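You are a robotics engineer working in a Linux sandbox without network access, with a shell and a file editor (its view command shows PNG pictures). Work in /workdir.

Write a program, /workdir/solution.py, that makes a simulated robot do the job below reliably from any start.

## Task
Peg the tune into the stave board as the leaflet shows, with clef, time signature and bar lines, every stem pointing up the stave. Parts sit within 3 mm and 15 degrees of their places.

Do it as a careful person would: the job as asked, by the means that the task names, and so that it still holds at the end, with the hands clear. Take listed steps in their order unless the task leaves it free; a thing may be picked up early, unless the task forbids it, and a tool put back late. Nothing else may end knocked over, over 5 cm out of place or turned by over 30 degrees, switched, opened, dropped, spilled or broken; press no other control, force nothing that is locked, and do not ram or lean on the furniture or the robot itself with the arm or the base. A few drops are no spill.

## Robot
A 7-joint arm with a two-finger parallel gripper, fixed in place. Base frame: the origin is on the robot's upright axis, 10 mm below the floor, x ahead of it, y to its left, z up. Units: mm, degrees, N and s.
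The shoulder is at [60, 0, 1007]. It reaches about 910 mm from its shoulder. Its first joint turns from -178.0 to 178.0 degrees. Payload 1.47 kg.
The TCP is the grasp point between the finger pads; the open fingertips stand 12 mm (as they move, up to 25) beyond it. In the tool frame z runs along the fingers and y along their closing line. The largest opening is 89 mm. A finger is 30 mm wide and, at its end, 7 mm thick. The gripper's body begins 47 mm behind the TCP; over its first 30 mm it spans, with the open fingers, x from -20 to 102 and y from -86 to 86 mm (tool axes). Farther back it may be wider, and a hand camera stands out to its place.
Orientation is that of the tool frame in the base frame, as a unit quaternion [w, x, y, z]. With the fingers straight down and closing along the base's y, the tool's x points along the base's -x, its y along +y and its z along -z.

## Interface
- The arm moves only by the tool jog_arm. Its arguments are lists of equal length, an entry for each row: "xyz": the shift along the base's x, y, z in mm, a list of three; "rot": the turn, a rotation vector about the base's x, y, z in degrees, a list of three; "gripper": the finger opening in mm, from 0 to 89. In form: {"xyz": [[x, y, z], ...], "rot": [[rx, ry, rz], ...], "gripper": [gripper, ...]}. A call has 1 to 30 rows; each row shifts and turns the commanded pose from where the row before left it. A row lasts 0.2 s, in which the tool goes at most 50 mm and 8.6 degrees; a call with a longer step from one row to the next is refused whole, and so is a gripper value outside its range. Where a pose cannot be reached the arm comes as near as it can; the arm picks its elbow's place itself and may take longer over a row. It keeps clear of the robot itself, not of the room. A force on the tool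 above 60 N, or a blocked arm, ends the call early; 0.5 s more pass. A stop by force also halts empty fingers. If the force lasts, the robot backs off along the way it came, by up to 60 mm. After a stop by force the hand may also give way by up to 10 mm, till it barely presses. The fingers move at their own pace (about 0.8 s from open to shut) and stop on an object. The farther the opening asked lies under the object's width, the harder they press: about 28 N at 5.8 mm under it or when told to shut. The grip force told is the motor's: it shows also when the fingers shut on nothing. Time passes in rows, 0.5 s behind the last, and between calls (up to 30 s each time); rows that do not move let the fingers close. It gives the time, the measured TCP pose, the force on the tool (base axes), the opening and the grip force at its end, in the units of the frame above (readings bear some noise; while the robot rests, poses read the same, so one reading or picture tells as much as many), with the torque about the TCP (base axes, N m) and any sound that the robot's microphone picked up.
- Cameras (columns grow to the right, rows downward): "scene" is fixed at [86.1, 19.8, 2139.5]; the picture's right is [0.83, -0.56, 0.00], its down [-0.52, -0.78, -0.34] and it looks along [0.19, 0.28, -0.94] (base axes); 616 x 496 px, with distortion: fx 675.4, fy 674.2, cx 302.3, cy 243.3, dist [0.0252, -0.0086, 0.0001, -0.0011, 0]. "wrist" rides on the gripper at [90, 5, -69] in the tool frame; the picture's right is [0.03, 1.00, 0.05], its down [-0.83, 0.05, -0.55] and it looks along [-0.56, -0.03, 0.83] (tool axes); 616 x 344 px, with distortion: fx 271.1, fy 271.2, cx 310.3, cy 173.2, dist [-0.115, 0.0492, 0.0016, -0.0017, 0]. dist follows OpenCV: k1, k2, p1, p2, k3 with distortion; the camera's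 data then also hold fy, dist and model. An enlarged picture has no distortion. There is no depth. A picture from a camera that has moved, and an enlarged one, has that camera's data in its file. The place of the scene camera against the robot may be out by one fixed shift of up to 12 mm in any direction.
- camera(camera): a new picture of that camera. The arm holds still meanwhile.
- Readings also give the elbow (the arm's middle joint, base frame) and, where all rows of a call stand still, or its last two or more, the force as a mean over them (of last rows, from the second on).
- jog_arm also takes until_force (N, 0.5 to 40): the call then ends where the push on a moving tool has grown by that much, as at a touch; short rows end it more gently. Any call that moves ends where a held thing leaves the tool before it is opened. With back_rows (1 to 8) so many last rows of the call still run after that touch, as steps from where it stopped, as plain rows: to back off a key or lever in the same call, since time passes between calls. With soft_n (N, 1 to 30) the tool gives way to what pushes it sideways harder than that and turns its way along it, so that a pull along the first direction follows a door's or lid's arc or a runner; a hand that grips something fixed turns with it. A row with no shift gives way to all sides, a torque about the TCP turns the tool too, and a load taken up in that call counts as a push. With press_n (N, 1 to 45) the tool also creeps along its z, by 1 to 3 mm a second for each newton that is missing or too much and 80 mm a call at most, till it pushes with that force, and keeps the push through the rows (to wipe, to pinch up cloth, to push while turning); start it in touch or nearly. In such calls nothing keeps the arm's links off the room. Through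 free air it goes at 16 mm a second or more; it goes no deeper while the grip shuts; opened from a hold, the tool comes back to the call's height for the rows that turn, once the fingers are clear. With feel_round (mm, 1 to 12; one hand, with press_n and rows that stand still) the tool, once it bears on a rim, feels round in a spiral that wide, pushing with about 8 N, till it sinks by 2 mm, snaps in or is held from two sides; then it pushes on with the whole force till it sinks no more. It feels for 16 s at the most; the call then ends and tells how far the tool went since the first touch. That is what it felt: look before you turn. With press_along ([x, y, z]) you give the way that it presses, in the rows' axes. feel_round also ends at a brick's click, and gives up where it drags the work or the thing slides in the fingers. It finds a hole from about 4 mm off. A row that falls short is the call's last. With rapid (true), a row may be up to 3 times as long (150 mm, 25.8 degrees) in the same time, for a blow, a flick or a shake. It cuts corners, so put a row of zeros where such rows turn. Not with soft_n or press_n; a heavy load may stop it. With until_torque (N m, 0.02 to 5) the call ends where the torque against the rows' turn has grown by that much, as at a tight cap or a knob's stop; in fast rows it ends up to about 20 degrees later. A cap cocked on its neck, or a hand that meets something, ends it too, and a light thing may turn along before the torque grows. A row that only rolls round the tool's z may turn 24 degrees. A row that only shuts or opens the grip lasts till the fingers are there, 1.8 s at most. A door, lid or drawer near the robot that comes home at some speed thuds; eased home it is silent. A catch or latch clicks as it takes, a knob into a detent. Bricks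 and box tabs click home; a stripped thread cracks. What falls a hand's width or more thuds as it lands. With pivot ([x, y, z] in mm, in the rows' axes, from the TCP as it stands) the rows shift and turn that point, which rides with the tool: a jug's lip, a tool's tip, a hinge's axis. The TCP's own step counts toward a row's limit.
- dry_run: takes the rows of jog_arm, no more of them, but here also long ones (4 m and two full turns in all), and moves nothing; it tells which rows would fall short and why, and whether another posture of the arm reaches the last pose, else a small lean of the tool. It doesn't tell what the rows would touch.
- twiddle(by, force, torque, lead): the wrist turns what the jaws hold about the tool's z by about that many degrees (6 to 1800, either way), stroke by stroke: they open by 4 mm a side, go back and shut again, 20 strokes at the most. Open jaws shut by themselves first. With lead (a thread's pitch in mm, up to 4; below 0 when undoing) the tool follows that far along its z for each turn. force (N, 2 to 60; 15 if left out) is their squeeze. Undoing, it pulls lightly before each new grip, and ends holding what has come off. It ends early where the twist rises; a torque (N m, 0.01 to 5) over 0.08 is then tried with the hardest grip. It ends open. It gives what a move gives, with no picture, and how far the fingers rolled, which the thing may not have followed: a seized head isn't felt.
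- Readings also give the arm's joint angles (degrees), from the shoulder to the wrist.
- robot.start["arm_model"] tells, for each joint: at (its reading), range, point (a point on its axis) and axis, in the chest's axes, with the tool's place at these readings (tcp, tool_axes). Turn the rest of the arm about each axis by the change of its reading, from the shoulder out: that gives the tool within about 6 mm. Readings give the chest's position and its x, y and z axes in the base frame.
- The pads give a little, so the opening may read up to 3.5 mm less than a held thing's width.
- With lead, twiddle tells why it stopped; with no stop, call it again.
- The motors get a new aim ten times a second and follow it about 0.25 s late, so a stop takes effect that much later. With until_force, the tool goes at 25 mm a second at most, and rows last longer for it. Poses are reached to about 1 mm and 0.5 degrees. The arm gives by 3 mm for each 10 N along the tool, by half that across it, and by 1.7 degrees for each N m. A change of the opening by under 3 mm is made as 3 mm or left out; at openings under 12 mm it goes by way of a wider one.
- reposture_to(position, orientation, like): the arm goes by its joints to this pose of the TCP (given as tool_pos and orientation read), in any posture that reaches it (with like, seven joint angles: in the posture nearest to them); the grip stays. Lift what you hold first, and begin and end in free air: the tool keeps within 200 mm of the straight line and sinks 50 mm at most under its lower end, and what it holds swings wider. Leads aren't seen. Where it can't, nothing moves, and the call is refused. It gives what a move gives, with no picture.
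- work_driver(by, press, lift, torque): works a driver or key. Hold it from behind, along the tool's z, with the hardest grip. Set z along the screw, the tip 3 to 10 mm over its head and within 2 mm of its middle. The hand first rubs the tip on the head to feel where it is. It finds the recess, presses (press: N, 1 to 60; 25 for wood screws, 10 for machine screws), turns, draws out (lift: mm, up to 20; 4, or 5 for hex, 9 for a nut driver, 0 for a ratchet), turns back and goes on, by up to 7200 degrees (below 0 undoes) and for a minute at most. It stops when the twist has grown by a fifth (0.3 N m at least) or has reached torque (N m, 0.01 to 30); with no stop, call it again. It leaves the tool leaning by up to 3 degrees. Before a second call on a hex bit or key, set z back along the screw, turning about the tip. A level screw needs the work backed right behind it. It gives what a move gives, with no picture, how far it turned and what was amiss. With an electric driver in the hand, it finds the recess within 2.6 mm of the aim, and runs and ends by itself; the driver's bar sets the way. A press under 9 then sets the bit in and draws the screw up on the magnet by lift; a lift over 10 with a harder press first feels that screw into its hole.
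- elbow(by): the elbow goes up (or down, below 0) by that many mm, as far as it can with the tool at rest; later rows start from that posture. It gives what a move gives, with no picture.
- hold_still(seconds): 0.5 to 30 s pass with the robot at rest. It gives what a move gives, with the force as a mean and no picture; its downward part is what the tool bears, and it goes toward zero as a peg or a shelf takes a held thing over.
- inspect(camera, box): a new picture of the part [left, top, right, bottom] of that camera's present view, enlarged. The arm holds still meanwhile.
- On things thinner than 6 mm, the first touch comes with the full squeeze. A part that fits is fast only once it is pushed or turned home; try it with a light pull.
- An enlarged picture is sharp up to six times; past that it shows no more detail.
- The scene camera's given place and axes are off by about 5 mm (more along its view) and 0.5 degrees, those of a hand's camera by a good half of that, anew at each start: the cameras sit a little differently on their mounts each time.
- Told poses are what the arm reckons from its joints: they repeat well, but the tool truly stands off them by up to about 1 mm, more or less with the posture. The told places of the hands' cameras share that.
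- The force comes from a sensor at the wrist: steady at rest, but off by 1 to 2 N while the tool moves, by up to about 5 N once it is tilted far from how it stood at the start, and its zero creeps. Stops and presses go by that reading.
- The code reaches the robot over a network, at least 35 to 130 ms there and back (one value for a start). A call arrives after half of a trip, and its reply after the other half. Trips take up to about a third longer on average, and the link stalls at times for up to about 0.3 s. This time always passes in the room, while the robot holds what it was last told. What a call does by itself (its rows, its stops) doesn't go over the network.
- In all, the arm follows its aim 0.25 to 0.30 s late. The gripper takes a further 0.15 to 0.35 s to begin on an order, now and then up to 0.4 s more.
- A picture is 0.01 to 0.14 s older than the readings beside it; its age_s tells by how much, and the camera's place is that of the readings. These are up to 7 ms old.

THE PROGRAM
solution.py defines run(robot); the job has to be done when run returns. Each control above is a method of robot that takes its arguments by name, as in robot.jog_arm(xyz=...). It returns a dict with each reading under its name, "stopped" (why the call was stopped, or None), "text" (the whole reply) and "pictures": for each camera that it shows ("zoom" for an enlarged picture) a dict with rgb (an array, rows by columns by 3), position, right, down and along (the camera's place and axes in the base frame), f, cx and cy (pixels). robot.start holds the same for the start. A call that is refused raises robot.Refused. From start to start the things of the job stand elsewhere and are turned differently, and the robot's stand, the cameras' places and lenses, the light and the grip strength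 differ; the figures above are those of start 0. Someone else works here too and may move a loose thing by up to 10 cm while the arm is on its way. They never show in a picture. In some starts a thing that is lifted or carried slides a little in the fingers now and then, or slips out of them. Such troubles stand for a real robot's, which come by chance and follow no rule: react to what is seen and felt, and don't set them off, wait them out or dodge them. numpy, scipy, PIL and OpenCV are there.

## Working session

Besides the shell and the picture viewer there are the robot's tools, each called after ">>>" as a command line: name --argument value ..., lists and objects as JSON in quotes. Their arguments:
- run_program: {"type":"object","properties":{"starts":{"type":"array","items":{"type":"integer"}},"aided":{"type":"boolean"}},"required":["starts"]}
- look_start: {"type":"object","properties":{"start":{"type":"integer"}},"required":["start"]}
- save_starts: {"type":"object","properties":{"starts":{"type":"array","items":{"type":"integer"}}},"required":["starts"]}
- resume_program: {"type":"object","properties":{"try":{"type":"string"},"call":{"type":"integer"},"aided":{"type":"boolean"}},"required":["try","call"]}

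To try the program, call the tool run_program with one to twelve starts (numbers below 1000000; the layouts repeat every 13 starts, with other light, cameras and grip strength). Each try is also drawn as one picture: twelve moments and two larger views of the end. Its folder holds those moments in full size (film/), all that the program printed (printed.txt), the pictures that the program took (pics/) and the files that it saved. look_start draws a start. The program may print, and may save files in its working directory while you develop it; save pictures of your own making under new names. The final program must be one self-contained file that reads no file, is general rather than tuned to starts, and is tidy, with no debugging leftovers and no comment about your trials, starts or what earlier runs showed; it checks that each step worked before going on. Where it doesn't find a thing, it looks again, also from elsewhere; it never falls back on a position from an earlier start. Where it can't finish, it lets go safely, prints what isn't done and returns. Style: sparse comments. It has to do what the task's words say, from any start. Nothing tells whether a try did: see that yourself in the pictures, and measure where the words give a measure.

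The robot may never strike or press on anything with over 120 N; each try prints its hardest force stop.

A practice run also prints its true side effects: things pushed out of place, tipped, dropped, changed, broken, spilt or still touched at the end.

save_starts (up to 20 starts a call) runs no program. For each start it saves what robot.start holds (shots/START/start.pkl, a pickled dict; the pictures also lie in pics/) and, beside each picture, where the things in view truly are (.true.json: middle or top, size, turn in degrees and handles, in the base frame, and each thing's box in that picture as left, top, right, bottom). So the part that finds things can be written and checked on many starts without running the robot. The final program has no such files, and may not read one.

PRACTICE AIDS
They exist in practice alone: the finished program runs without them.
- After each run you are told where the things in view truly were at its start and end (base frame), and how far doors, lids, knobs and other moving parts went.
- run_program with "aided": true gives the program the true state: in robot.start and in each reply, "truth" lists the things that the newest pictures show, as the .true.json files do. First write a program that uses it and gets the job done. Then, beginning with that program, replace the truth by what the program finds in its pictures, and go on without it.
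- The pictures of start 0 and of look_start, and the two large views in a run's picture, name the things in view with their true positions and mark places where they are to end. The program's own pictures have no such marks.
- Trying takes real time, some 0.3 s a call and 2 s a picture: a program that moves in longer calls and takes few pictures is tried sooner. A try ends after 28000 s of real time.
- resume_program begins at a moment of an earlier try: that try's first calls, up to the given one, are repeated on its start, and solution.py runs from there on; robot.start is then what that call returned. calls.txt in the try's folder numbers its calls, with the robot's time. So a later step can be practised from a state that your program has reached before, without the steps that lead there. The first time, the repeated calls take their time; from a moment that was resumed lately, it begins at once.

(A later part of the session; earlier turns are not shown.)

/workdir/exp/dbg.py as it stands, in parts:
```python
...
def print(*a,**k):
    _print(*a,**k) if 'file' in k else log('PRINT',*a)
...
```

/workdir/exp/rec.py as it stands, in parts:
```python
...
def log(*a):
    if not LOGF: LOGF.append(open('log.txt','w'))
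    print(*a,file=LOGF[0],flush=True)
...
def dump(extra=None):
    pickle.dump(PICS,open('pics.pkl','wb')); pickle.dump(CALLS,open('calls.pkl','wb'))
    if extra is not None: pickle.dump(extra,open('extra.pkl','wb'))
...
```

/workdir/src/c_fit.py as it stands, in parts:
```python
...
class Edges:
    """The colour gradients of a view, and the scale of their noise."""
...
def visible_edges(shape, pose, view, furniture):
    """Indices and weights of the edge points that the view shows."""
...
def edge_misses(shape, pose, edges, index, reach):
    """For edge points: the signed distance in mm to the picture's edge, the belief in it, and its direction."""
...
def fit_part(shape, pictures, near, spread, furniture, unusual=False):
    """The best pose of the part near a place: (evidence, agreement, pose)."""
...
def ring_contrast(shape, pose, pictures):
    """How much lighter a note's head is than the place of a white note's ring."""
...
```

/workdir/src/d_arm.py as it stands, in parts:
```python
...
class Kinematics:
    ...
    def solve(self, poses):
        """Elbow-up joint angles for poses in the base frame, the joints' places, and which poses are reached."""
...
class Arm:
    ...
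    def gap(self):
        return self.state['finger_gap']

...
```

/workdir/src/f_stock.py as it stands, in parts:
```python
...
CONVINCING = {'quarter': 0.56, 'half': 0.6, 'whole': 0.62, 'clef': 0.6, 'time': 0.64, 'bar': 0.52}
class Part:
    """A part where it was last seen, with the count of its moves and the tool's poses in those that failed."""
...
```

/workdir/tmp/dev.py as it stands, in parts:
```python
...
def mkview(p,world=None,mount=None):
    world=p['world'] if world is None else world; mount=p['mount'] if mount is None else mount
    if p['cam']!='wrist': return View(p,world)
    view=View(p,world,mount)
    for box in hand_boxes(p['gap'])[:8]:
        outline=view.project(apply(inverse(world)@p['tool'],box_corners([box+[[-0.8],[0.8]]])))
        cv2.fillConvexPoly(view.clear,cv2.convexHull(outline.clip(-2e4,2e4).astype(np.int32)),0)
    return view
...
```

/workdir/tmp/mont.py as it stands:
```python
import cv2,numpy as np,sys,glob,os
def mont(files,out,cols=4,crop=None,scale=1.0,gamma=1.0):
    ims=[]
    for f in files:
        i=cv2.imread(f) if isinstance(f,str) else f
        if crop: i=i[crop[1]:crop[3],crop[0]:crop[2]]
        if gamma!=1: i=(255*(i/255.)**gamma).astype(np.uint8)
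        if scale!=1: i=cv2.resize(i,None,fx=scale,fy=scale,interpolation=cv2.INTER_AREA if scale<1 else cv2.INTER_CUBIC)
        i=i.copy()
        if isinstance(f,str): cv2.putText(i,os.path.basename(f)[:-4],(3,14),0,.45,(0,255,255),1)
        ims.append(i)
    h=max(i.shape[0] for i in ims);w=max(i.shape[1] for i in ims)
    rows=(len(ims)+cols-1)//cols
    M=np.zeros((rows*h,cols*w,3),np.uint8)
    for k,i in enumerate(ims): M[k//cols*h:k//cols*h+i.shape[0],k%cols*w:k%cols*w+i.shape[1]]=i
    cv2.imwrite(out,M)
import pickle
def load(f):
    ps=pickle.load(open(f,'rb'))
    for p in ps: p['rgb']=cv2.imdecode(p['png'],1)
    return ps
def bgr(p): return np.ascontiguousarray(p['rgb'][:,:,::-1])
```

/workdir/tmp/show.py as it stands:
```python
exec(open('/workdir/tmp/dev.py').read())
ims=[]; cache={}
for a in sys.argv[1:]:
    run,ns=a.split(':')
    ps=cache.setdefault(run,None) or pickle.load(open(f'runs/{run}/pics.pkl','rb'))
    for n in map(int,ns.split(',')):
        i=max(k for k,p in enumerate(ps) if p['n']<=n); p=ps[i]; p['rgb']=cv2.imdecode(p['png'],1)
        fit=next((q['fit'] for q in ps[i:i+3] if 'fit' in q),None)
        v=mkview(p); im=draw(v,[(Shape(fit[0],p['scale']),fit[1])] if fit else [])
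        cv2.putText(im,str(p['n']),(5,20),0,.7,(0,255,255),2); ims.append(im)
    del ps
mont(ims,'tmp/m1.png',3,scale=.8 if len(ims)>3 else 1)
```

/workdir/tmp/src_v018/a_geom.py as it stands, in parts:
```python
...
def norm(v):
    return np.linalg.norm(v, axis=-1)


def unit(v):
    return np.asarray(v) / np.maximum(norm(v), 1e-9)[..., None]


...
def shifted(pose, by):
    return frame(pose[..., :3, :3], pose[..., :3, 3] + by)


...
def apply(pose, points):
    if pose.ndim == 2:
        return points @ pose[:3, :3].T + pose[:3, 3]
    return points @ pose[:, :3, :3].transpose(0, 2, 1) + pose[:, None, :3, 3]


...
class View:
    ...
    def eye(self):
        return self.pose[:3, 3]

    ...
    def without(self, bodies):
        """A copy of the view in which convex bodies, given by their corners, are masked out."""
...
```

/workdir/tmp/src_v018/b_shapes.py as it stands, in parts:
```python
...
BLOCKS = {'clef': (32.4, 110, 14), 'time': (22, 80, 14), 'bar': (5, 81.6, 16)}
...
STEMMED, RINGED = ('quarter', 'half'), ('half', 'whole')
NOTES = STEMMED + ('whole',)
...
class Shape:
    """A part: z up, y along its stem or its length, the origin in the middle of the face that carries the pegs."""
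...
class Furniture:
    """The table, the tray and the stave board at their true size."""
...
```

>>> run_program --starts '[82,95,79,72,73,74,75]'

```text
start 82: the program ran to its end; ended at 1275 s after 677 calls; force stops 0; side effects: none; picture: runs/020_start82/film.png
truly, at the start (base frame, mm): quarter note middle [135.0, 498.0, 721.0], turned 30.0 degrees; quarter note middle [134.0, 623.0, 730.0], turned 74.0 degrees; quarter note middle [314.0, 524.0, 735.0], turned 124.0 degrees; quarter note middle [319.0, 411.0, 737.0], turned -46.0 degrees; half note middle [776.0, 99.0, 721.0], turned 121.0 degrees; half note middle [292.0, 789.0, 722.0], turned -39.0 degrees; quarter note middle [375.0, 253.0, 718.0], turned 70.0 degrees; quarter note middle [490.0, 44.0, 721.0], turned 37.0 degrees; quarter note middle [516.0, 273.0, 730.0], turned 111.0 degrees; quarter note middle [635.0, 68.0, 730.0], turned -128.0 degrees; whole note middle [447.0, 195.0, 733.0], turned 64.0 degrees; treble clef middle [702.0, 200.0, 734.0], turned -51.0 degrees; time signature middle [380.0, 762.0, 732.0], turned -95.0 degrees; bar line middle [308.0, 697.0, 735.0], turned 128.0 degrees; bar line middle [331.0, 668.0, 735.0], turned 128.0 degrees; bar line middle [736.0, 157.0, 735.0], turned 97.0 degrees
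truly, at the end (base frame, mm): quarter note middle [454.0, 537.0, 743.0], turned -51.0 degrees; quarter note middle [435.0, 562.0, 743.0], turned -52.0 degrees; quarter note middle [611.0, 355.0, 743.0], turned -52.0 degrees; quarter note middle [631.0, 330.0, 743.0], turned -52.0 degrees; half note middle [537.0, 449.0, 743.0], turned -53.0 degrees; half note middle [525.0, 481.0, 743.0], turned -52.0 degrees; quarter note middle [414.0, 587.0, 743.0], turned -50.0 degrees; quarter note middle [564.0, 399.0, 743.0], turned -52.0 degrees; quarter note middle [482.0, 518.0, 743.0], turned -53.0 degrees; quarter note middle [599.0, 386.0, 743.0], turned -52.0 degrees; whole note middle [643.0, 267.0, 743.0], turned 129.0 degrees; treble clef middle [380.0, 646.0, 742.0], turned -51.0 degrees; time signature middle [400.0, 621.0, 742.0], turned -52.0 degrees; bar line middle [499.0, 496.0, 743.0], turned 128.0 degrees; bar line middle [554.0, 427.0, 743.0], turned 128.0 degrees; bar line middle [649.0, 308.0, 743.0], turned 128.0 degrees

start 95: the program ran to its end; ended at 2221 s after 1080 calls; force stops 0; side effects: none; picture: runs/020_start95/film.png
truly, at the start (base frame, mm): quarter note middle [137.0, 502.0, 721.0], turned 36.0 degrees; quarter note middle [136.0, 622.0, 730.0], turned 73.0 degrees; quarter note middle [314.0, 524.0, 735.0], turned 124.0 degrees; quarter note middle [319.0, 411.0, 737.0], turned -46.0 degrees; half note middle [787.0, 107.0, 714.0], turned -92.0 degrees; half note middle [295.0, 790.0, 722.0], turned -40.0 degrees; quarter note middle [378.0, 257.0, 718.0], turned 71.0 degrees; quarter note middle [503.0, 55.0, 730.0], turned -127.0 degrees; quarter note middle [516.0, 273.0, 730.0], turned 111.0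 degrees; quarter note middle [628.0, 60.0, 743.0], turned 62.0 degrees; whole note middle [447.0, 195.0, 733.0], turned 64.0 degrees; treble clef middle [702.0, 200.0, 734.0], turned -52.0 degrees; time signature middle [380.0, 762.0, 732.0], turned -95.0 degrees; bar line middle [308.0, 697.0, 735.0], turned 128.0 degrees; bar line middle [331.0, 668.0, 735.0], turned 128.0 degrees; bar line middle [736.0, 157.0, 735.0], turned 97.0 degrees
truly, at the end (base frame, mm): quarter note middle [564.0, 399.0, 743.0], turned -52.0 degrees; quarter note middle [482.0, 518.0, 743.0], turned -51.0 degrees; quarter note middle [612.0, 355.0, 743.0], turned -52.0 degrees; quarter note middle [631.0, 330.0, 743.0], turned -51.0 degrees; half note middle [537.0, 449.0, 743.0], turned -54.0 degrees; half note middle [525.0, 480.0, 743.0], turned -52.0 degrees; quarter note middle [415.0, 587.0, 743.0], turned -52.0 degrees; quarter note middle [435.0, 562.0, 743.0], turned -51.0 degrees; quarter note middle [599.0, 387.0, 743.0], turned -52.0 degrees; quarter note middle [455.0, 537.0, 743.0], turned -52.0 degrees; treble clef middle [380.0, 646.0, 742.0], turned -51.0 degrees; time signature middle [400.0, 622.0, 742.0], turned -52.0 degrees; bar line middle [500.0, 496.0, 743.0], turned 129.0 degrees; bar line middle [554.0, 428.0, 743.0], turned 128.0 degrees; bar line middle [648.0, 308.0, 743.0], turned 128.0 degrees; stave board middle [526.0, 455.0, 730.0], turned -52.0 degrees

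start 79: the program ran to its end; ended at 1233 s after 647 calls; force stops 0; side effects: none; picture: runs/020_start79/film.png
truly, at the start (base frame, mm): quarter note middle [212.0, 699.0, 729.0], turned 8.0 degrees; quarter note middle [253.0, 241.0, 736.0], turned -4.0 degrees; quarter note middle [47.0, 492.0, 744.0], turned -179.0 degrees; quarter note middle [482.0, 217.0, 744.0], turned 114.0 degrees; half note middle [453.0, 17.0, 732.0], turned 42.0 degrees; half note middle [144.0, 417.0, 745.0], turned -42.0 degrees; quarter note middle [325.0, 206.0, 745.0], turned 11.0 degrees; quarter note middle [384.0, 131.0, 744.0], turned -7.0 degrees; quarter note middle [395.0, 82.0, 732.0], turned -54.0 degrees; quarter note middle [539.0, -29.0, 740.0], turned 96.0 degrees; whole note middle [140.0, 655.0, 735.0], turned 122.0 degrees; treble clef middle [625.0, 153.0, 745.0], turned 130.0 degrees; time signature middle [160.0, 550.0, 743.0], turned -160.0 degrees; bar line middle [226.0, 604.0, 746.0], turned 131.0 degrees; bar line middle [249.0, 577.0, 746.0], turned 131.0 degrees; bar line middle [659.0, 114.0, 746.0], turned 131.0 degrees
truly, at the end (base frame, mm): quarter note middle [333.0, 505.0, 753.0], turned -48.0 degrees; quarter note middle [374.0, 458.0, 753.0], turned -51.0 degrees; quarter note middle [353.0, 482.0, 753.0], turned -50.0 degrees; quarter note middle [401.0, 442.0, 753.0], turned -50.0 degrees; half note middle [443.0, 408.0, 753.0], turned -51.0 degrees; half note middle [455.0, 380.0, 753.0], turned -47.0 degrees; quarter note middle [531.0, 295.0, 753.0], turned -48.0 degrees; quarter note middle [551.0, 272.0, 753.0], turned -49.0 degrees; quarter note middle [483.0, 334.0, 753.0], turned -48.0 degrees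; quarter note middle [517.0, 324.0, 753.0], turned -48.0 degrees; whole note middle [565.0, 213.0, 753.0], turned -48.0 degrees; treble clef middle [297.0, 559.0, 752.0], turned -49.0 degrees; time signature middle [318.0, 536.0, 752.0], turned -48.0 degrees; bar line middle [418.0, 423.0, 753.0], turned 131.0 degrees; bar line middle [473.0, 360.0, 753.0], turned 132.0 degrees; bar line middle [569.0, 252.0, 753.0], turned 131.0 degrees

start 72: the program ran to its end; ended at 1612 s after 833 calls; force stops 0; side effects: none; picture: runs/020_start72/film.png
truly, at the start (base frame, mm): quarter note middle [217.0, 798.0, 720.0], turned 4.0 degrees; quarter note middle [279.0, 572.0, 731.0], turned -74.0 degrees; quarter note middle [108.0, 539.0, 722.0], turned -66.0 degrees; quarter note middle [311.0, 538.0, 740.0], turned 134.0 degrees; half note middle [633.0, 121.0, 722.0], turned -154.0 degrees; half note middle [281.0, 352.0, 731.0], turned -9.0 degrees; quarter note middle [535.0, 37.0, 722.0], turned 115.0 degrees; quarter note middle [200.0, 407.0, 722.0], turned 45.0 degrees; quarter note middle [422.0, 187.0, 726.0], turned 74.0 degrees; quarter note middle [478.0, 122.0, 723.0], turned 34.0 degrees; whole note middle [159.0, 760.0, 726.0], turned 150.0 degrees; treble clef middle [639.0, 272.0, 735.0], turned 132.0 degrees; time signature middle [106.0, 713.0, 729.0], turned 132.0 degrees; bar line middle [244.0, 714.0, 736.0], turned 132.0 degrees; bar line middle [267.0, 688.0, 736.0], turned 132.0 degrees; bar line middle [673.0, 233.0, 736.0], turned -18.0 degrees
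truly, at the end (base frame, mm): quarter note middle [351.0, 616.0, 744.0], turned -53.0 degrees; quarter note middle [390.0, 573.0, 744.0], turned -49.0 degrees; quarter note middle [499.0, 450.0, 744.0], turned -50.0 degrees; quarter note middle [370.0, 595.0, 744.0], turned -49.0 degrees; half note middle [472.0, 495.0, 744.0], turned -51.0 degrees; half note middle [459.0, 523.0, 744.0], turned -50.0 degrees; quarter note middle [565.0, 389.0, 744.0], turned -48.0 degrees; quarter note middle [533.0, 440.0, 744.0], turned -48.0 degrees; quarter note middle [417.0, 556.0, 744.0], turned -49.0 degrees; quarter note middle [546.0, 411.0, 744.0], turned -48.0 degrees; whole note middle [579.0, 331.0, 744.0], turned 132.0 degrees; treble clef middle [315.0, 671.0, 743.0], turned -48.0 degrees; time signature middle [335.0, 648.0, 743.0], turned -48.0 degrees; bar line middle [434.0, 537.0, 744.0], turned 132.0 degrees; bar line middle [488.0, 475.0, 744.0], turned 131.0 degrees; bar line middle [583.0, 369.0, 744.0], turned -48.0 degrees

start 73: the program ran to its end; ended at 1628 s after 866 calls; force stops 0; side effects: none; picture: runs/020_start73/film.png
truly, at the start (base frame, mm): quarter note middle [80.0, 553.0, 739.0], turned -162.0 degrees; quarter note middle [300.0, 417.0, 733.0], turned -29.0 degrees; quarter note middle [283.0, 333.0, 744.0], turned -42.0 degrees; quarter note middle [327.0, 186.0, 731.0], turned 39.0 degrees; half note middle [661.0, 44.0, 730.0], turned -178.0 degrees; half note middle [246.0, 680.0, 739.0], turned 149.0 degrees; quarter note middle [159.0, 320.0, 730.0], turned 108.0 degrees; quarter note middle [483.0, 224.0, 733.0], turned -52.0 degrees; quarter note middle [388.0, 148.0, 728.0], turned 93.0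 degrees; quarter note middle [546.0, 154.0, 744.0], turned 104.0 degrees; whole note middle [116.0, 375.0, 734.0], turned 69.0 degrees; treble clef middle [642.0, 205.0, 743.0], turned 138.0 degrees; time signature middle [145.0, 702.0, 733.0], turned -79.0 degrees; bar line middle [190.0, 605.0, 744.0], turned 138.0 degrees; bar line middle [217.0, 582.0, 744.0], turned 138.0 degrees; bar line middle [681.0, 170.0, 744.0], turned 138.0 degrees
truly, at the end (base frame, mm): quarter note middle [383.0, 466.0, 752.0], turned -42.0 degrees; quarter note middle [332.0, 499.0, 752.0], turned -42.0 degrees; quarter note middle [515.0, 362.0, 752.0], turned -41.0 degrees; quarter note middle [531.0, 334.0, 752.0], turned -43.0 degrees; half note middle [447.0, 409.0, 752.0], turned -45.0 degrees; half note middle [430.0, 438.0, 752.0], turned -43.0 degrees; quarter note middle [480.0, 368.0, 752.0], turned -43.0 degrees; quarter note middle [309.0, 519.0, 752.0], turned -42.0 degrees; quarter note middle [354.0, 479.0, 752.0], turned -41.0 degrees; quarter note middle [554.0, 315.0, 752.0], turned -41.0 degrees; whole note middle [575.0, 258.0, 752.0], turned -40.0 degrees; treble clef middle [267.0, 569.0, 751.0], turned -41.0 degrees; time signature middle [290.0, 549.0, 751.0], turned -42.0 degrees; bar line middle [403.0, 448.0, 752.0], turned 138.0 degrees; bar line middle [466.0, 393.0, 752.0], turned 138.0 degrees; bar line middle [574.0, 297.0, 752.0], turned 138.0 degrees

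start 74: the simulator could not run this start; take another

start 75: the program ran to its end; ended at 2015 s after 1064 calls; force stops 0; side effects: none; picture: runs/020_start75/film.png
truly, at the start (base frame, mm): quarter note middle [3.0, 521.0, 731.0], turned 89.0 degrees; quarter note middle [-30.0, 580.0, 731.0], turned 114.0 degrees; quarter note middle [235.0, 341.0, 739.0], turned 47.0 degrees; quarter note middle [93.0, 643.0, 744.0], turned 167.0 degrees; half note middle [498.0, 110.0, 731.0], turned -62.0 degrees; half note middle [170.0, 586.0, 733.0], turned -29.0 degrees; quarter note middle [241.0, 290.0, 734.0], turned 13.0 degrees; quarter note middle [420.0, 169.0, 731.0], turned 166.0 degrees; quarter note middle [566.0, 133.0, 743.0], turned -68.0 degrees; quarter note middle [685.0, 202.0, 731.0], turned -151.0 degrees; whole note middle [323.0, 275.0, 734.0], turned -38.0 degrees; treble clef middle [602.0, 305.0, 743.0], turned 138.0 degrees; time signature middle [58.0, 713.0, 733.0], turned 166.0 degrees; bar line middle [160.0, 696.0, 744.0], turned 138.0 degrees; bar line middle [186.0, 674.0, 744.0], turned 138.0 degrees; bar line middle [625.0, 277.0, 743.0], turned 141.0 degrees
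truly, at the end (base frame, mm): quarter note middle [277.0, 613.0, 752.0], turned -42.0 degrees; quarter note middle [350.0, 561.0, 752.0], turned -43.0 degrees; quarter note middle [299.0, 593.0, 752.0], turned -43.0 degrees; quarter note middle [517.0, 414.0, 752.0], turned -40.0 degrees; half note middle [411.0, 507.0, 752.0], turned -42.0 degrees; half note middle [396.0, 534.0, 752.0], turned -44.0 degrees; quarter note middle [320.0, 574.0, 752.0], turned -39.0 degrees; quarter note middle [444.0, 466.0, 752.0], turned -42.0 degrees; quarter note middle [479.0, 461.0, 752.0], turned -42.0 degrees; quarter note middle [495.0, 434.0, 752.0], turned -42.0 degrees; whole note middle [538.0, 359.0, 752.0], turned -39.0 degrees; treble clef middle [235.0, 662.0, 751.0], turned -41.0 degrees; time signature middle [257.0, 642.0, 751.0], turned -42.0 degrees; bar line middle [369.0, 544.0, 752.0], turned 139.0 degrees; bar line middle [431.0, 490.0, 752.0], turned 139.0 degrees; bar line middle [537.0, 397.0, 752.0], turned 138.0 degrees
```

```bash
cd /workdir && grep -n -E "wh\(|PRINT|TROUBLE|heard|searched|REVIEW" runs/020_start95/log.txt | cut -c1-190 | head -40; n=$(grep -n "^CHOOSE" runs/020_start95/log.txt | head -1 | cut -d: -f1); sed -n "$n,+22p" runs/020_start95/log.txt | cut -c1-220
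```

```text
20: exam #199 [ 154 -226  -12] wh+0.06 -> wh(155,-223,-2) t1 y119 u77 2s
36:searched () {} missing {'quarter': 1} t 719.7
40:searched () {'thorough': True} missing {} t 825.8
41:CHOOSE #379 t826 open16 wh(155,-223,-2) t1 y119 u77 mv0 SEAT m10.2 w19.0 phi-159 0>0 sh0.0 x219,-24 1s
155:searched () {} missing {} t 1671.8
219:REVIEW open ['the half note in column 8'] c0.72 t0.75 q0.58 q0.58 q0.59 q0.50 b0.50 h0.57 h0.71 b0.74 q0.72 q0.74 q0.72 q0.72 b0.67 w0.63/y-4
222:searched () {'thorough': False} missing {} t 2215.6
224:PRINT The tune is pegged in.
CHOOSE #379 t826 open16 wh(155,-223,-2) t1 y119 u77 mv0 SEAT m10.2 w19.0 phi-159 0>0 sh0.0 x219,-24 1s
  see  #382 0.85 [0.4 0.3 0.9] [ 0  0 -1] gap 26.1 
  seeH #389 0.78 [ 0.1 -0.2 -0.4] [ 0 -1  0] gap 18.8 
  low h0.7 F [-0.7 -0.4  2.5]
  see  #395 0.87 [-0.2  0.5  0.5] [ 0  0 -1] gap 26.1 
CHOOSE #395 t862 open15 ba(364,-20,-0) t0 y149 u-20 mv0 SEAT m10.4 w5.0 phi180 0>0 sh0.0 x191,4 0s
  see  #398 0.77 [-0.3  0.6  0.8] [2 2 0] gap 12.8 
  seeH #405 0.65 [0. 0. 0.] [0 0 0] gap 4.9 
  low h0.9 F [-1.   2.8  0.4]
  see  #411 0.87 [-0.5 -0.1 -0.2] [0 0 0] gap 11.9 
CHOOSE #411 t885 open14 qu(-91,-210,-1) t6 y5 u83 mv0 SEAT m9.8 w14.6 phi-70 -6>-4 sh0.0 x163,-14 1s
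  see  #414 0.86 [-0.3  0.6 -0. ] [1 0 1] gap 22.0 
  seeH #423 0.82 [-0.1 -0.2  0.5] [ 0 -1  0] gap 14.8 
  low h-0.1 F [-0.8 -0.4  0.2]
  see  #428 0.84 [-0.1 -0.2 -0.2] [ 0 -1  1] gap 22.0 
CHOOSE #428 t916 open13 qu(-184,-102,-2) t4 y176 u90 mv0 SEAT m10.0 w14.6 phi110 -7>-4 sh0.0 x131,-14 1s
  see  #431 0.81 [-0.2 -0.4 -0.5] [0 0 0] gap 22.0 
  seeH #438 0.76 [-0.6 -0.5  0. ] [-1  0  0] gap 14.8 
   #441 jog_ 940.6 {'until_force': 5} [129.55 -15.17  38.22] F [-0.3 -0.9 -0.1] gap 14.8 16.4 [13, 47, 28, 86, -32, 52, -96]  stopped in row 6: touch
  press 4  -0.1
  press 9  0.2
   #444 jog_ 946.7 {'press_n': 8, 'press_along': [0, 0, -1], 'feel_round': 2.5} [130.29 -16.65  29.42] F [-0.6 -0.3  1.2] gap 14.8 17.3 [12, 47, 28, 89, -33, 48, -95] ['the tool went since the first touch: [-0.9, -1.3, -
  press 8 {'feel_round': 2.5} 8.7
```

View /workdir/runs/020_start95/film.png

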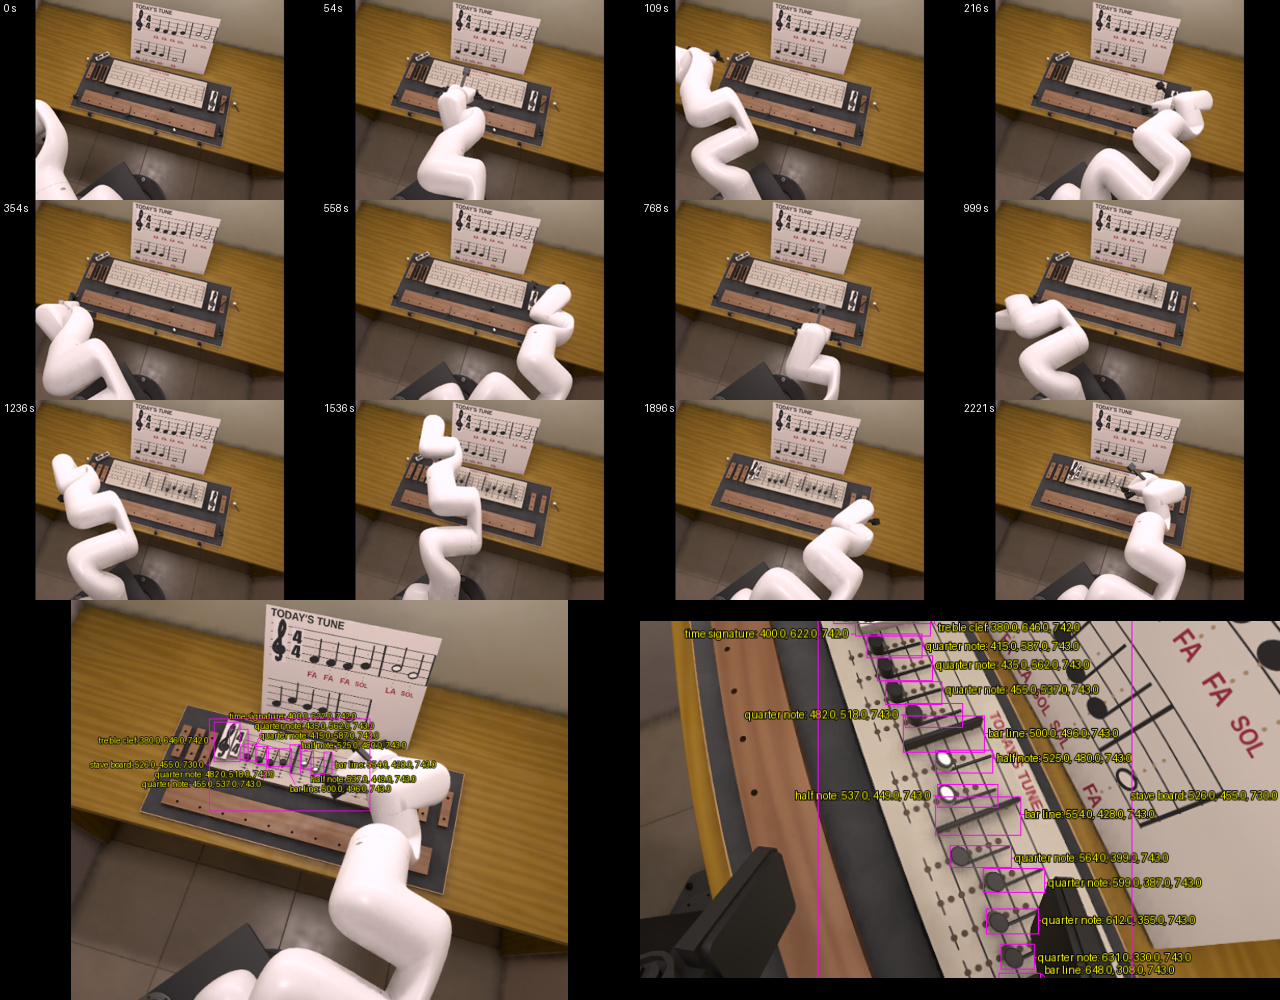

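```bash
cd /workdir && sed -n '1,40p' runs/020_start95/log.txt | cut -c1-130; tail -22 runs/020_start95/log.txt | cut -c1-150; cat tmp/t_geo.py
```

```text
fine [525.85 454.97 740.48] -51.6 0.9998 [ 2.76 -1.5   1.68] [ 0.    0.04 -0.02 -0.01  0.05  0.02 -0.01] 53.7
tune q3 q3 q3 q4 h5 h4 q3 q5 q4 q4 w3
   #32 jog_ 69.5  [-229.98  -63.86  272.02] F [ 0.3  0.7 -0.2] gap 88.7 0.0 [97, 67, -98, 61, -91, -75, 175] ['out of reach, appro
   #34 repo 74.0  [-228.23  -99.18  272.72] F [-0.2  0.7 -0.1] gap 88.7 0.0 [68, 7, -1, 116, -14, 22, 42]  
 exam #67 [-365  -20   -4] --1.00 -> None 4s
 exam #73 [-325  -20   -4] ba+0.20 -> ba(-326,-21,1) t0 y-180 u-10 4s
 exam #79 [-288  -20   -4] ba+0.15 -> ba(-288,-20,-0) t0 y180 u18 4s
 exam #85 [310 -20  -4] cl+0.06 -> cl(310,-20,-1) t0 y-1 u30 4s
 exam #91 [365 -20  -4] ba+0.12 -> ba(364,-20,-0) t0 y149 u-20 4s
 exam #97 [422   4 -12] ha+0.09 -> ha(423,5,-20) t92 y50 u-19 3s
 exam #104 [-336   82  -12] ti+0.15 -> ti(-331,77,-3) t0 y-43 u-19 3s
 exam #116 [ 120 -118  -12] qu-0.01 qu-0.01 qu+0.02 qu+0.02 -> qu(115,-118,-11) t91 y-112 u-179 12s
 exam #128 [-386 -190  -12] qu-0.02 qu-0.02 qu+0.01 qu+0.01 -> qu(-388,-187,-11) t93 y-149 u179 11s
 exam #141 [ 288 -252  -12] qu+0.02 qu-0.08 qu+0.07 qu+0.07 -> qu(291,-250,-21) t91 y-165 u148 11s
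 exam #154 [-410   48  -12] ha+0.04 ha+0.00 ha+0.08 wh+0.03 -> ha(-410,48,-18) t100 y176 u-177 11s
 exam #160 [ 384 -182  -12] qu+0.08 -> qu(384,-176,-12) t90 y23 u131 2s
 exam #172 [-280 -254  -12] qu+0.01 qu+0.01 qu+0.05 qu+0.05 -> qu(-282,-255,-20) t89 y177 u-180 11s
 exam #179 [ -92 -212  -12] qu+0.12 -> qu(-91,-210,-1) t6 y5 u83 2s
 exam #192 [-186 -110  -12] qu+0.02 qu+0.02 qu+0.07 qu+0.07 -> qu(-184,-102,-2) t4 y176 u90 10s
 exam #199 [ 154 -226  -12] wh+0.06 -> wh(155,-223,-2) t1 y119 u77 2s
 exam #206 [358 -64 -12] --1.00 -> None 2s
 exam #212 [366  20 -12] --1.00 -> None 2s
 exam #227 [  68 -258  -12] qu-0.02 qu-0.02 qu-0.01 qu-0.01 -> None 12s
 exam #233 [-268  -68  -12] --1.00 -> None 3s
 exam #239 [-306  -68  -12] --1.00 -> None 3s
 exam #245 [358 -64 -12] --1.00 --1.00 -> None 7s
 exam #251 [366  20 -12] --1.00 --1.00 -> None 6s
 exam #263 [  68 -258  -12] qu+0.00 --1.00 qu-0.04 qu-0.05 -> None 11s
 exam #269 [-268  -68  -12] --1.00 --1.00 -> None 7s
 exam #275 [-306  -68  -12] --1.00 --1.00 -> None 6s
 exam #281 [ -82 -222  -12] --1.00 --1.00 -> None 7s
 exam #287 [-366  -74  -12] --1.00 --1.00 -> None 6s
 exam #293 [260 -58   7] --1.00 --1.00 -> None 7s
 exam #299 [ 128 -128  -12] --1.00 --1.00 -> None 7s
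 exam #311 [-300   84  -12] qu+0.00 --1.00 --1.00 --1.00 -> None 11s
searched () {} missing {'quarter': 1} t 719.7
 exam #360 [360 -62 -12] --1.00 -> None 2s
 exam #366 [366  22 -12] --1.00 -> None 2s
 exam #379 [  72 -260  -12] qu-0.02 --1.00 qu+0.02 qu+0.01 -> qu(70,-258,-20) t90 y-148 u-7 11s
searched () {'thorough': True} missing {} t 825.8
CHOOSE #936 t1962 open1 ha(348,-189,2) t91 y-2 u179 mv1 SEAT m6.0 w15.2 phi-90 -40>50 sh0.0 x-20,-4 0s
  see  #939 0.85 [ 1.   0.3 -0.8] [-1  0  0] gap 22.3 
  seeH #947 0.83 [-0.1  0.3 -0.1] [-1  0 -1] gap 15.1 
   #949 jog_ 1988.6 {'until_force': 5} [-31.46  -4.88  40.72] F [ 0.9 -2.6 -0.8] gap 15.1 16.7 [73, 72, -25, 47, -22, 84, 118]  stopped in row 6: touc
  press 4  9.1
  low h1.3 F [ 0.4 -2.  -1.3]
  see  #953 0.87 [-0.8 -0.5  0.2] [ 0  0 -1] gap 22.3 
CHOOSE #953 t1994 open0 None None 0s
 board #959 [-0.12  0.49] -0.03 tray [-0. -0.] 0.00
 exam #977 [-172  -25    8] qu+0.12 -> qu(-173,-25,8) t0 y-0 u-17 2s
 exam #990 [-140  -25    8] qu+0.04 qu+0.04 qu+0.08 qu+0.08 -> qu(-141,-25,7) t1 y0 u44 10s
 exam #996 [-108  -25    8] qu+0.12 -> qu(-109,-25,8) t0 y-1 u67 3s
 exam #1009 [-77 -15   7] qu+0.12 -> qu(-77,-15,8) t1 y1 u35 2s
 exam #1016 [-48   6   7] ba+0.15 -> ba(-49,5,8) t1 y0 u170 2s
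 exam #1029 [-21  -5   8] wh-0.04 ha-0.01 ha-0.02 ha-0.02 -> None 11s
REVIEW open ['the half note in column 8'] c0.72 t0.75 q0.58 q0.58 q0.59 q0.50 b0.50 h0.57 h0.71 b0.74 q0.72 q0.74 q0.72 q0.72 b0.67 w0.63/y-4
CHOOSE #1047 t2173 open1 None None 0s
 exam #1078 [-16  -2   7] ha+0.11 -> ha(-21,-5,8) t1 y-1 u-98 3s
searched () {'thorough': False} missing {} t 2215.6
CHOOSE #1078 t2216 open0 None None 0s
PRINT The tune is pegged in.
END calls 1080 pics 376 t 2221.3 cpu 436 real 1983 rss 635
exec(open('/workdir/tmp/dev.py').read())
for run in sys.argv[1:]:
    ps=pickle.load(open(f'runs/{run}/pics.pkl','rb'))
    p=[p for p in ps if p['tag']=='examine'][0]
    print(run,'scale',p['scale'],'mount',p['mount'][:3,3],rotvec(p['mount'][:3,:3]),'world',p['world'][:3,3],heading(p['world'][:3,0]))
    for t in ps[1]['truth']:
        if t['name'] not in KIND: print('  ',{k:v for k,v in t.items() if k not in('box',)})
    k=0
    for i,p in enumerate(ps):
        if p['tag']=='examine' and 'fit' in p and k<14:
            k+=1
            g=ps[i-2:i+1]
            for q in g: q['rgb']=cv2.imdecode(q['png'],1)
            E=[Edges(mkview(q)) for q in g]; sh=Shape(p['fit'][0],p['scale']); F=Furniture(p['scale']); pose=p['fit'][1]
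            out=[]
            for e in E:
                los=unit(apply(pose,sh.middle)-e.view.eye)
                K=np.zeros((6,6)); K[:3,:3]=1e3*np.outer(los,los); K[3:,3:]=1e7*np.eye(3)
                r=refine_pose(sh,pose,[e],Furniture(0.01),prior=(pose,K))
                out.append('%s %.2f>%.2f'%((r[:3,3]-pose[:3,3])@e.view.pose[:3,:2],agreement(sh,pose,[e],F)[0],agreement(sh,r,[e],F)[0]))
            print(p['n'],p['fit'][0][:2],pose[:3,3].round(),' | '.join(out))
```

```bash
cd /workdir && sed -i "s/for t in ps\[1\]\['truth'\]:/for t in ps[1]['truth'] or []:/" tmp/t_geo.py && python3 tmp/t_geo.py 020_start95; python3 tmp/show.py 020_start95:112,114,116,375,377,379,1025,1027,1029
```

```text
020_start95 scale 0.9998451319085928 mount [ 2.76 -1.5   1.68] [-0.19  0.33  0.02] world [526.13 455.27 741.09] -51.596971378419546
73 ba [-326.  -21.   -7.] [ 0.6  -0.27] 0.75>0.77 | [-0.1   0.02] 0.83>0.83 | [-0. -0.] 0.85>0.85
79 ba [-288.  -20.   -8.] [-0.1  -0.27] 0.66>0.76 | [-0.69  0.02] 0.74>0.85 | [0.07 0.11] 0.86>0.88
85 cl [310. -20.  -8.] [-0.5 -0.6] 0.37>0.85 | [-0.19  0.14] 0.85>0.87 | [0.06 0.02] 0.86>0.86
91 ba [364. -19.  -8.] [-0.13 -0.14] 0.59>0.64 | [-0.03  0.19] 0.66>0.70 | [ 0.03 -0.  ] 0.80>0.81
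97 ha [418.  -1. -20.] [ 0.01 -0.05] 0.71>0.71 | [ 0.07 -0.05] 0.63>0.63 | [0.04 0.17] 0.70>0.71
104 ti [-331.   77.  -10.] [ 0.22 -0.15] 0.82>0.86 | [-0.67  0.11] 0.65>0.83 | [ 0.02 -0.02] 0.89>0.90
116 qu [ 118. -110.  -11.] [ 0.05 -0.22] 0.60>0.64 | [-0.16  0.43] 0.44>0.52 | [-0.09  0.17] 0.66>0.67
128 qu [-382. -183.  -11.] [ 0.15 -0.08] 0.73>0.75 | [-0.28  0.03] 0.54>0.57 | [-0.52  0.53] 0.40>0.50
141 qu [ 298. -248.  -21.] [ 0.03 -0.24] 0.61>0.64 | [-0.23  0.21] 0.68>0.71 | [-0.26 -0.02] 0.57>0.62
154 ha [-402.   47.  -17.] [ 0.04 -0.27] 0.67>0.69 | [-0.06  0.11] 0.66>0.67 | [0.06 0.07] 0.67>0.66
160 qu [ 376. -179.  -13.] [-0.38 -0.14] 0.60>0.66 | [-0.22  0.13] 0.65>0.68 | [ 0.04 -0.02] 0.62>0.62
172 qu [-274. -255.  -20.] [-0.1  0. ] 0.66>0.67 | [-0.07  0.28] 0.55>0.58 | [-0.12  0.27] 0.58>0.65
179 qu [ -91. -209.   -9.] [-0.22 -0.56] 0.55>0.78 | [-0.05  0.02] 0.74>0.74 | [-0.26 -0.08] 0.72>0.77
192 qu [-185. -103.  -10.] [-0.18 -0.08] 0.69>0.71 | [0.08 0.74] 0.56>0.63 | [ 0.02 -0.09] 0.60>0.60
```

View /workdir/tmp/m1.png

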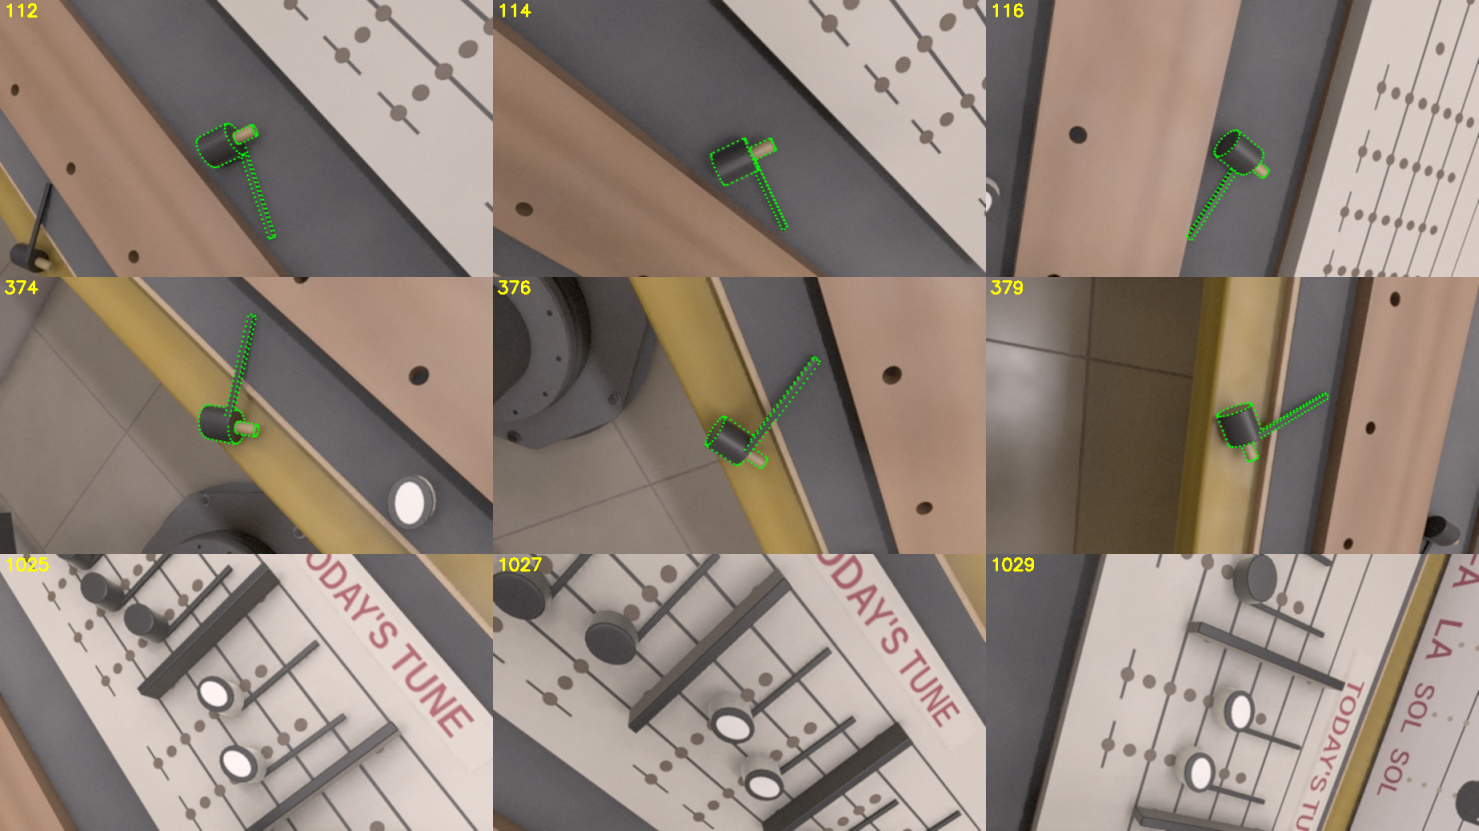

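```bash
cd /workdir && cat > tmp/t_roc.py <<'EOF'
exec(open('/workdir/tmp/dev.py').read())
import re
out=[]
def feats(shape,pose,pics,F):
    r=[]
    for e in pics:
        i,w=visible_edges(shape,pose,e.view,F)
        if len(i)>=5:
            los=unit(apply(pose,shape.middle)-e.view.eye); K=np.diag([3.]*3+[1e7]*3); K[:3,:3]+=1e3*np.outer(los,los)
            m,b,o=edge_misses(shape,pose,e,i,0.4)
            sh=np.zeros(3)
            for _ in range(2):
                m2,b2,o2=edge_misses(shape,shifted(pose,sh),e,i,0.6); ww=w*b2/(1+(m2/0.6)**2)**2
                sh=sh+np.linalg.solve(o2.T*ww@o2+3*np.eye(3),o2.T@(ww*m2)-3*sh)
            m2,b2,o2=edge_misses(shape,shifted(pose,sh),e,i,0.4)
            r.append(dict(w=w,m=m,b=b,o=o,m2=m2,b2=b2,sh=sh,own=shape.owner[i],tell=shape.telling[i]))
    return r
for run in sys.argv[2:]:
    ps=pickle.load(open(f'runs/{run}/pics.pkl','rb')); known=[]; allfits=[]
    lines=open(f'runs/{run}/log.txt').read().split('CHOOSE')[0].split('\n')
    ex=[(int(m[1]),np.array(m[2].split(),float)) for l in lines for m in [re.match(r' exam #(\d+) \[(.*?)\]',l)] if m]
    sc=[p for p in ps if p['tag']=='examine'][0]['scale']; S={k:Shape(k,sc) for k in CONVINCING}; F=Furniture(sc)
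    allp=[Part(S[p['fit'][0]],p['fit'][1]) for p in ps if 'fit' in p and p['n']<=ex[-1][0]]
    neg=0
    for n,near in ex:
        g=[p for p in ps if p['n']<=n][-3:]
        for q in g: q['rgb']=cv2.imdecode(q['png'],1)
        pics=[Edges(mkview(q).without([h for k in known for h in k.hulls])) for q in g]
        for q in g: del q['rgb']
        if 'fit' in g[-1]:
            k,pose=g[-1]['fit']; out.append((run,n,k,True,F.gap(S[k],pose),feats(S[k],pose,pics,F))); known.append(Part(S[k],pose))
        elif neg<8:
            neg+=1
            for k in (NOTES if near[2]<-5 else BLOCKS):
                e,s,pose=fit_part(S[k],pics,near,24 if k in NOTES else 39,F,neg%2==0); P=Part(S[k],pose)
                if any(norm(P.middle-a.middle)<3 for a in allp): continue
                if k in NOTES and (ring_contrast(S[k],pose,pics)>.4)!=(k in RINGED): continue
                out.append((run,n,k,False,F.gap(S[k],pose),feats(S[k],pose,pics,F)))
    pickle.dump(out,open(sys.argv[1],'wb'))
EOF
R=($(ls runs | grep -E "^0(17|18|19|20)_" | while read r; do [ -f runs/$r/pics.pkl ] && echo $r; done)); echo ${#R[@]}
export OMP_NUM_THREADS=1 OPENBLAS_NUM_THREADS=1
python3 tmp/t_roc.py tmp/roc1.pkl ${R[@]:0:13} & python3 tmp/t_roc.py tmp/roc2.pkl ${R[@]:13} ; wait; echo done
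```

```text
25
done
```

```bash
cd /workdir && cat > tmp/t_roc2.py <<'EOF'
import pickle,numpy as np
np.set_printoptions(suppress=True,precision=2,linewidth=170)
D=pickle.load(open('tmp/roc1.pkl','rb'))+pickle.load(open('tmp/roc2.pkl','rb'))
def share(d,mode,sig):
    def one(sel):
        h=t=1e-9
        for v in d[5]:
            m,b=v['m'],v['b']
            if mode=='shift': m,b=v['m2'],v['b2']
            if mode=='lin':
                o=v['o']; sh=np.zeros(3)
                for _ in range(3):
                    ww=v['w']*b/(1+((m-o@sh)/.6)**2)**2; sh=np.linalg.solve(o.T*ww@o+3*np.eye(3),o.T@(ww*m))
                m=m-o@sh
            w=v['w']*sel(v); h+=(w*b*np.exp(-.5*(m/sig)**2)).sum(); t+=w.sum()
        return h/(t+3),t/max(len(d[5]),1)
    s,L=one(lambda v:1)
    if d[2]=='bar': s=np.sqrt(s*one(lambda v:v['tell'])[0])
    g=d[4]; s-=.08*max(-g-1.3,0)+.03*max(g-2,0)
    return s if L>25 else 0
for k in ('quarter','half','whole','bar','clef','time'):
    for mode,sig in (('',.45),('',.6),('lin',.45),('shift',.45),('shift',.35)):
        P=np.sort([share(d,mode,sig) for d in D if d[2]==k and d[3]]); N=np.sort([share(d,mode,sig) for d in D if d[2]==k and not d[3]])
        print(k[:4],mode,sig,len(P),P[:5],'med %.2f'%np.median(P),'| neg',len(N),N[-6:])
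for d in D:
    if not d[3] and share(d,'',.45)>.5: print(d[:3],'%.2f'%share(d,'',.45),[int(v['w'].sum()) for v in d[5]])
EOF
python3 tmp/t_roc2.py
```

```text
quar  0.45 200 [0.57 0.57 0.57 0.58 0.58] med 0.70 | neg 29 [0.33 0.34 0.35 0.37 0.39 0.46]
quar  0.6 200 [0.61 0.63 0.63 0.63 0.63] med 0.74 | neg 29 [0.38 0.38 0.4  0.41 0.42 0.53]
quar lin 0.45 200 [0.59 0.6  0.6  0.6  0.6 ] med 0.72 | neg 29 [0.34 0.35 0.38 0.38 0.4  0.53]
quar shift 0.45 200 [0.59 0.6  0.61 0.61 0.61] med 0.72 | neg 29 [0.34 0.36 0.38 0.38 0.4  0.55]
quar shift 0.35 200 [0.53 0.54 0.56 0.56 0.56] med 0.68 | neg 29 [0.29 0.31 0.34 0.36 0.37 0.48]
half  0.45 50 [0.   0.6  0.62 0.65 0.65] med 0.71 | neg 1 [0.58]
half  0.6 50 [0.   0.64 0.67 0.7  0.71] med 0.76 | neg 1 [0.65]
half lin 0.45 50 [0.   0.62 0.63 0.66 0.67] med 0.74 | neg 1 [0.6]
half shift 0.45 50 [0.   0.63 0.63 0.66 0.67] med 0.75 | neg 1 [0.6]
half shift 0.35 50 [0.   0.58 0.6  0.6  0.61] med 0.70 | neg 1 [0.53]
whol  0.45 26 [0.62 0.68 0.69 0.69 0.71] med 0.76 | neg 3 [-0.21 -0.01  0.57]
whol  0.6 26 [0.7  0.73 0.74 0.75 0.77] med 0.81 | neg 3 [-0.19  0.02  0.63]
whol lin 0.45 26 [0.71 0.72 0.72 0.72 0.73] med 0.78 | neg 3 [-0.21 -0.    0.63]
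whol shift 0.45 26 [0.71 0.72 0.72 0.73 0.73] med 0.78 | neg 3 [-0.21 -0.    0.65]
whol shift 0.35 26 [0.65 0.66 0.67 0.67 0.67] med 0.73 | neg 3 [-0.23 -0.03  0.6 ]
bar  0.45 74 [0.58 0.58 0.58 0.6  0.61] med 0.76 | neg 21 [0.3  0.3  0.3  0.34 0.35 0.46]
bar  0.6 74 [0.62 0.62 0.62 0.63 0.66] med 0.79 | neg 21 [0.33 0.33 0.34 0.38 0.38 0.51]
bar lin 0.45 74 [0.58 0.59 0.6  0.63 0.65] med 0.79 | neg 21 [0.3  0.3  0.31 0.35 0.35 0.53]
bar shift 0.45 74 [0.58 0.6  0.6  0.64 0.65] med 0.79 | neg 21 [0.29 0.3  0.31 0.35 0.35 0.54]
bar shift 0.35 74 [0.54 0.56 0.56 0.61 0.62] med 0.76 | neg 21 [0.26 0.27 0.27 0.31 0.32 0.51]
clef  0.45 25 [0.66 0.68 0.75 0.76 0.78] med 0.81 | neg 26 [0.32 0.33 0.34 0.36 0.37 0.38]
clef  0.6 25 [0.73 0.74 0.81 0.81 0.83] med 0.85 | neg 26 [0.35 0.36 0.36 0.4  0.41 0.42]
clef lin 0.45 25 [0.82 0.82 0.82 0.82 0.82] med 0.84 | neg 26 [0.34 0.35 0.36 0.38 0.39 0.39]
clef shift 0.45 25 [0.82 0.82 0.82 0.82 0.82] med 0.84 | neg 26 [0.34 0.35 0.36 0.37 0.39 0.39]
clef shift 0.35 25 [0.78 0.78 0.78 0.78 0.79] med 0.81 | neg 26 [0.32 0.33 0.33 0.34 0.35 0.36]
time  0.45 25 [0.68 0.69 0.75 0.76 0.76] med 0.86 | neg 26 [0.34 0.34 0.34 0.34 0.36 0.36]
time  0.6 25 [0.73 0.73 0.79 0.79 0.82] med 0.88 | neg 26 [0.37 0.38 0.38 0.38 0.4  0.41]
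time lin 0.45 25 [0.7  0.7  0.76 0.77 0.85] med 0.90 | neg 26 [0.34 0.35 0.35 0.35 0.36 0.41]
time shift 0.45 25 [0.71 0.71 0.76 0.77 0.85] med 0.90 | neg 26 [0.34 0.35 0.35 0.35 0.36 0.42]
time shift 0.35 25 [0.66 0.67 0.73 0.75 0.8 ] med 0.89 | neg 26 [0.31 0.32 0.32 0.32 0.33 0.39]
('017_start59', 187, 'half') 0.58 [106, 108, 100]
('017_start59', 187, 'whole') 0.57 [63, 68, 65]
```

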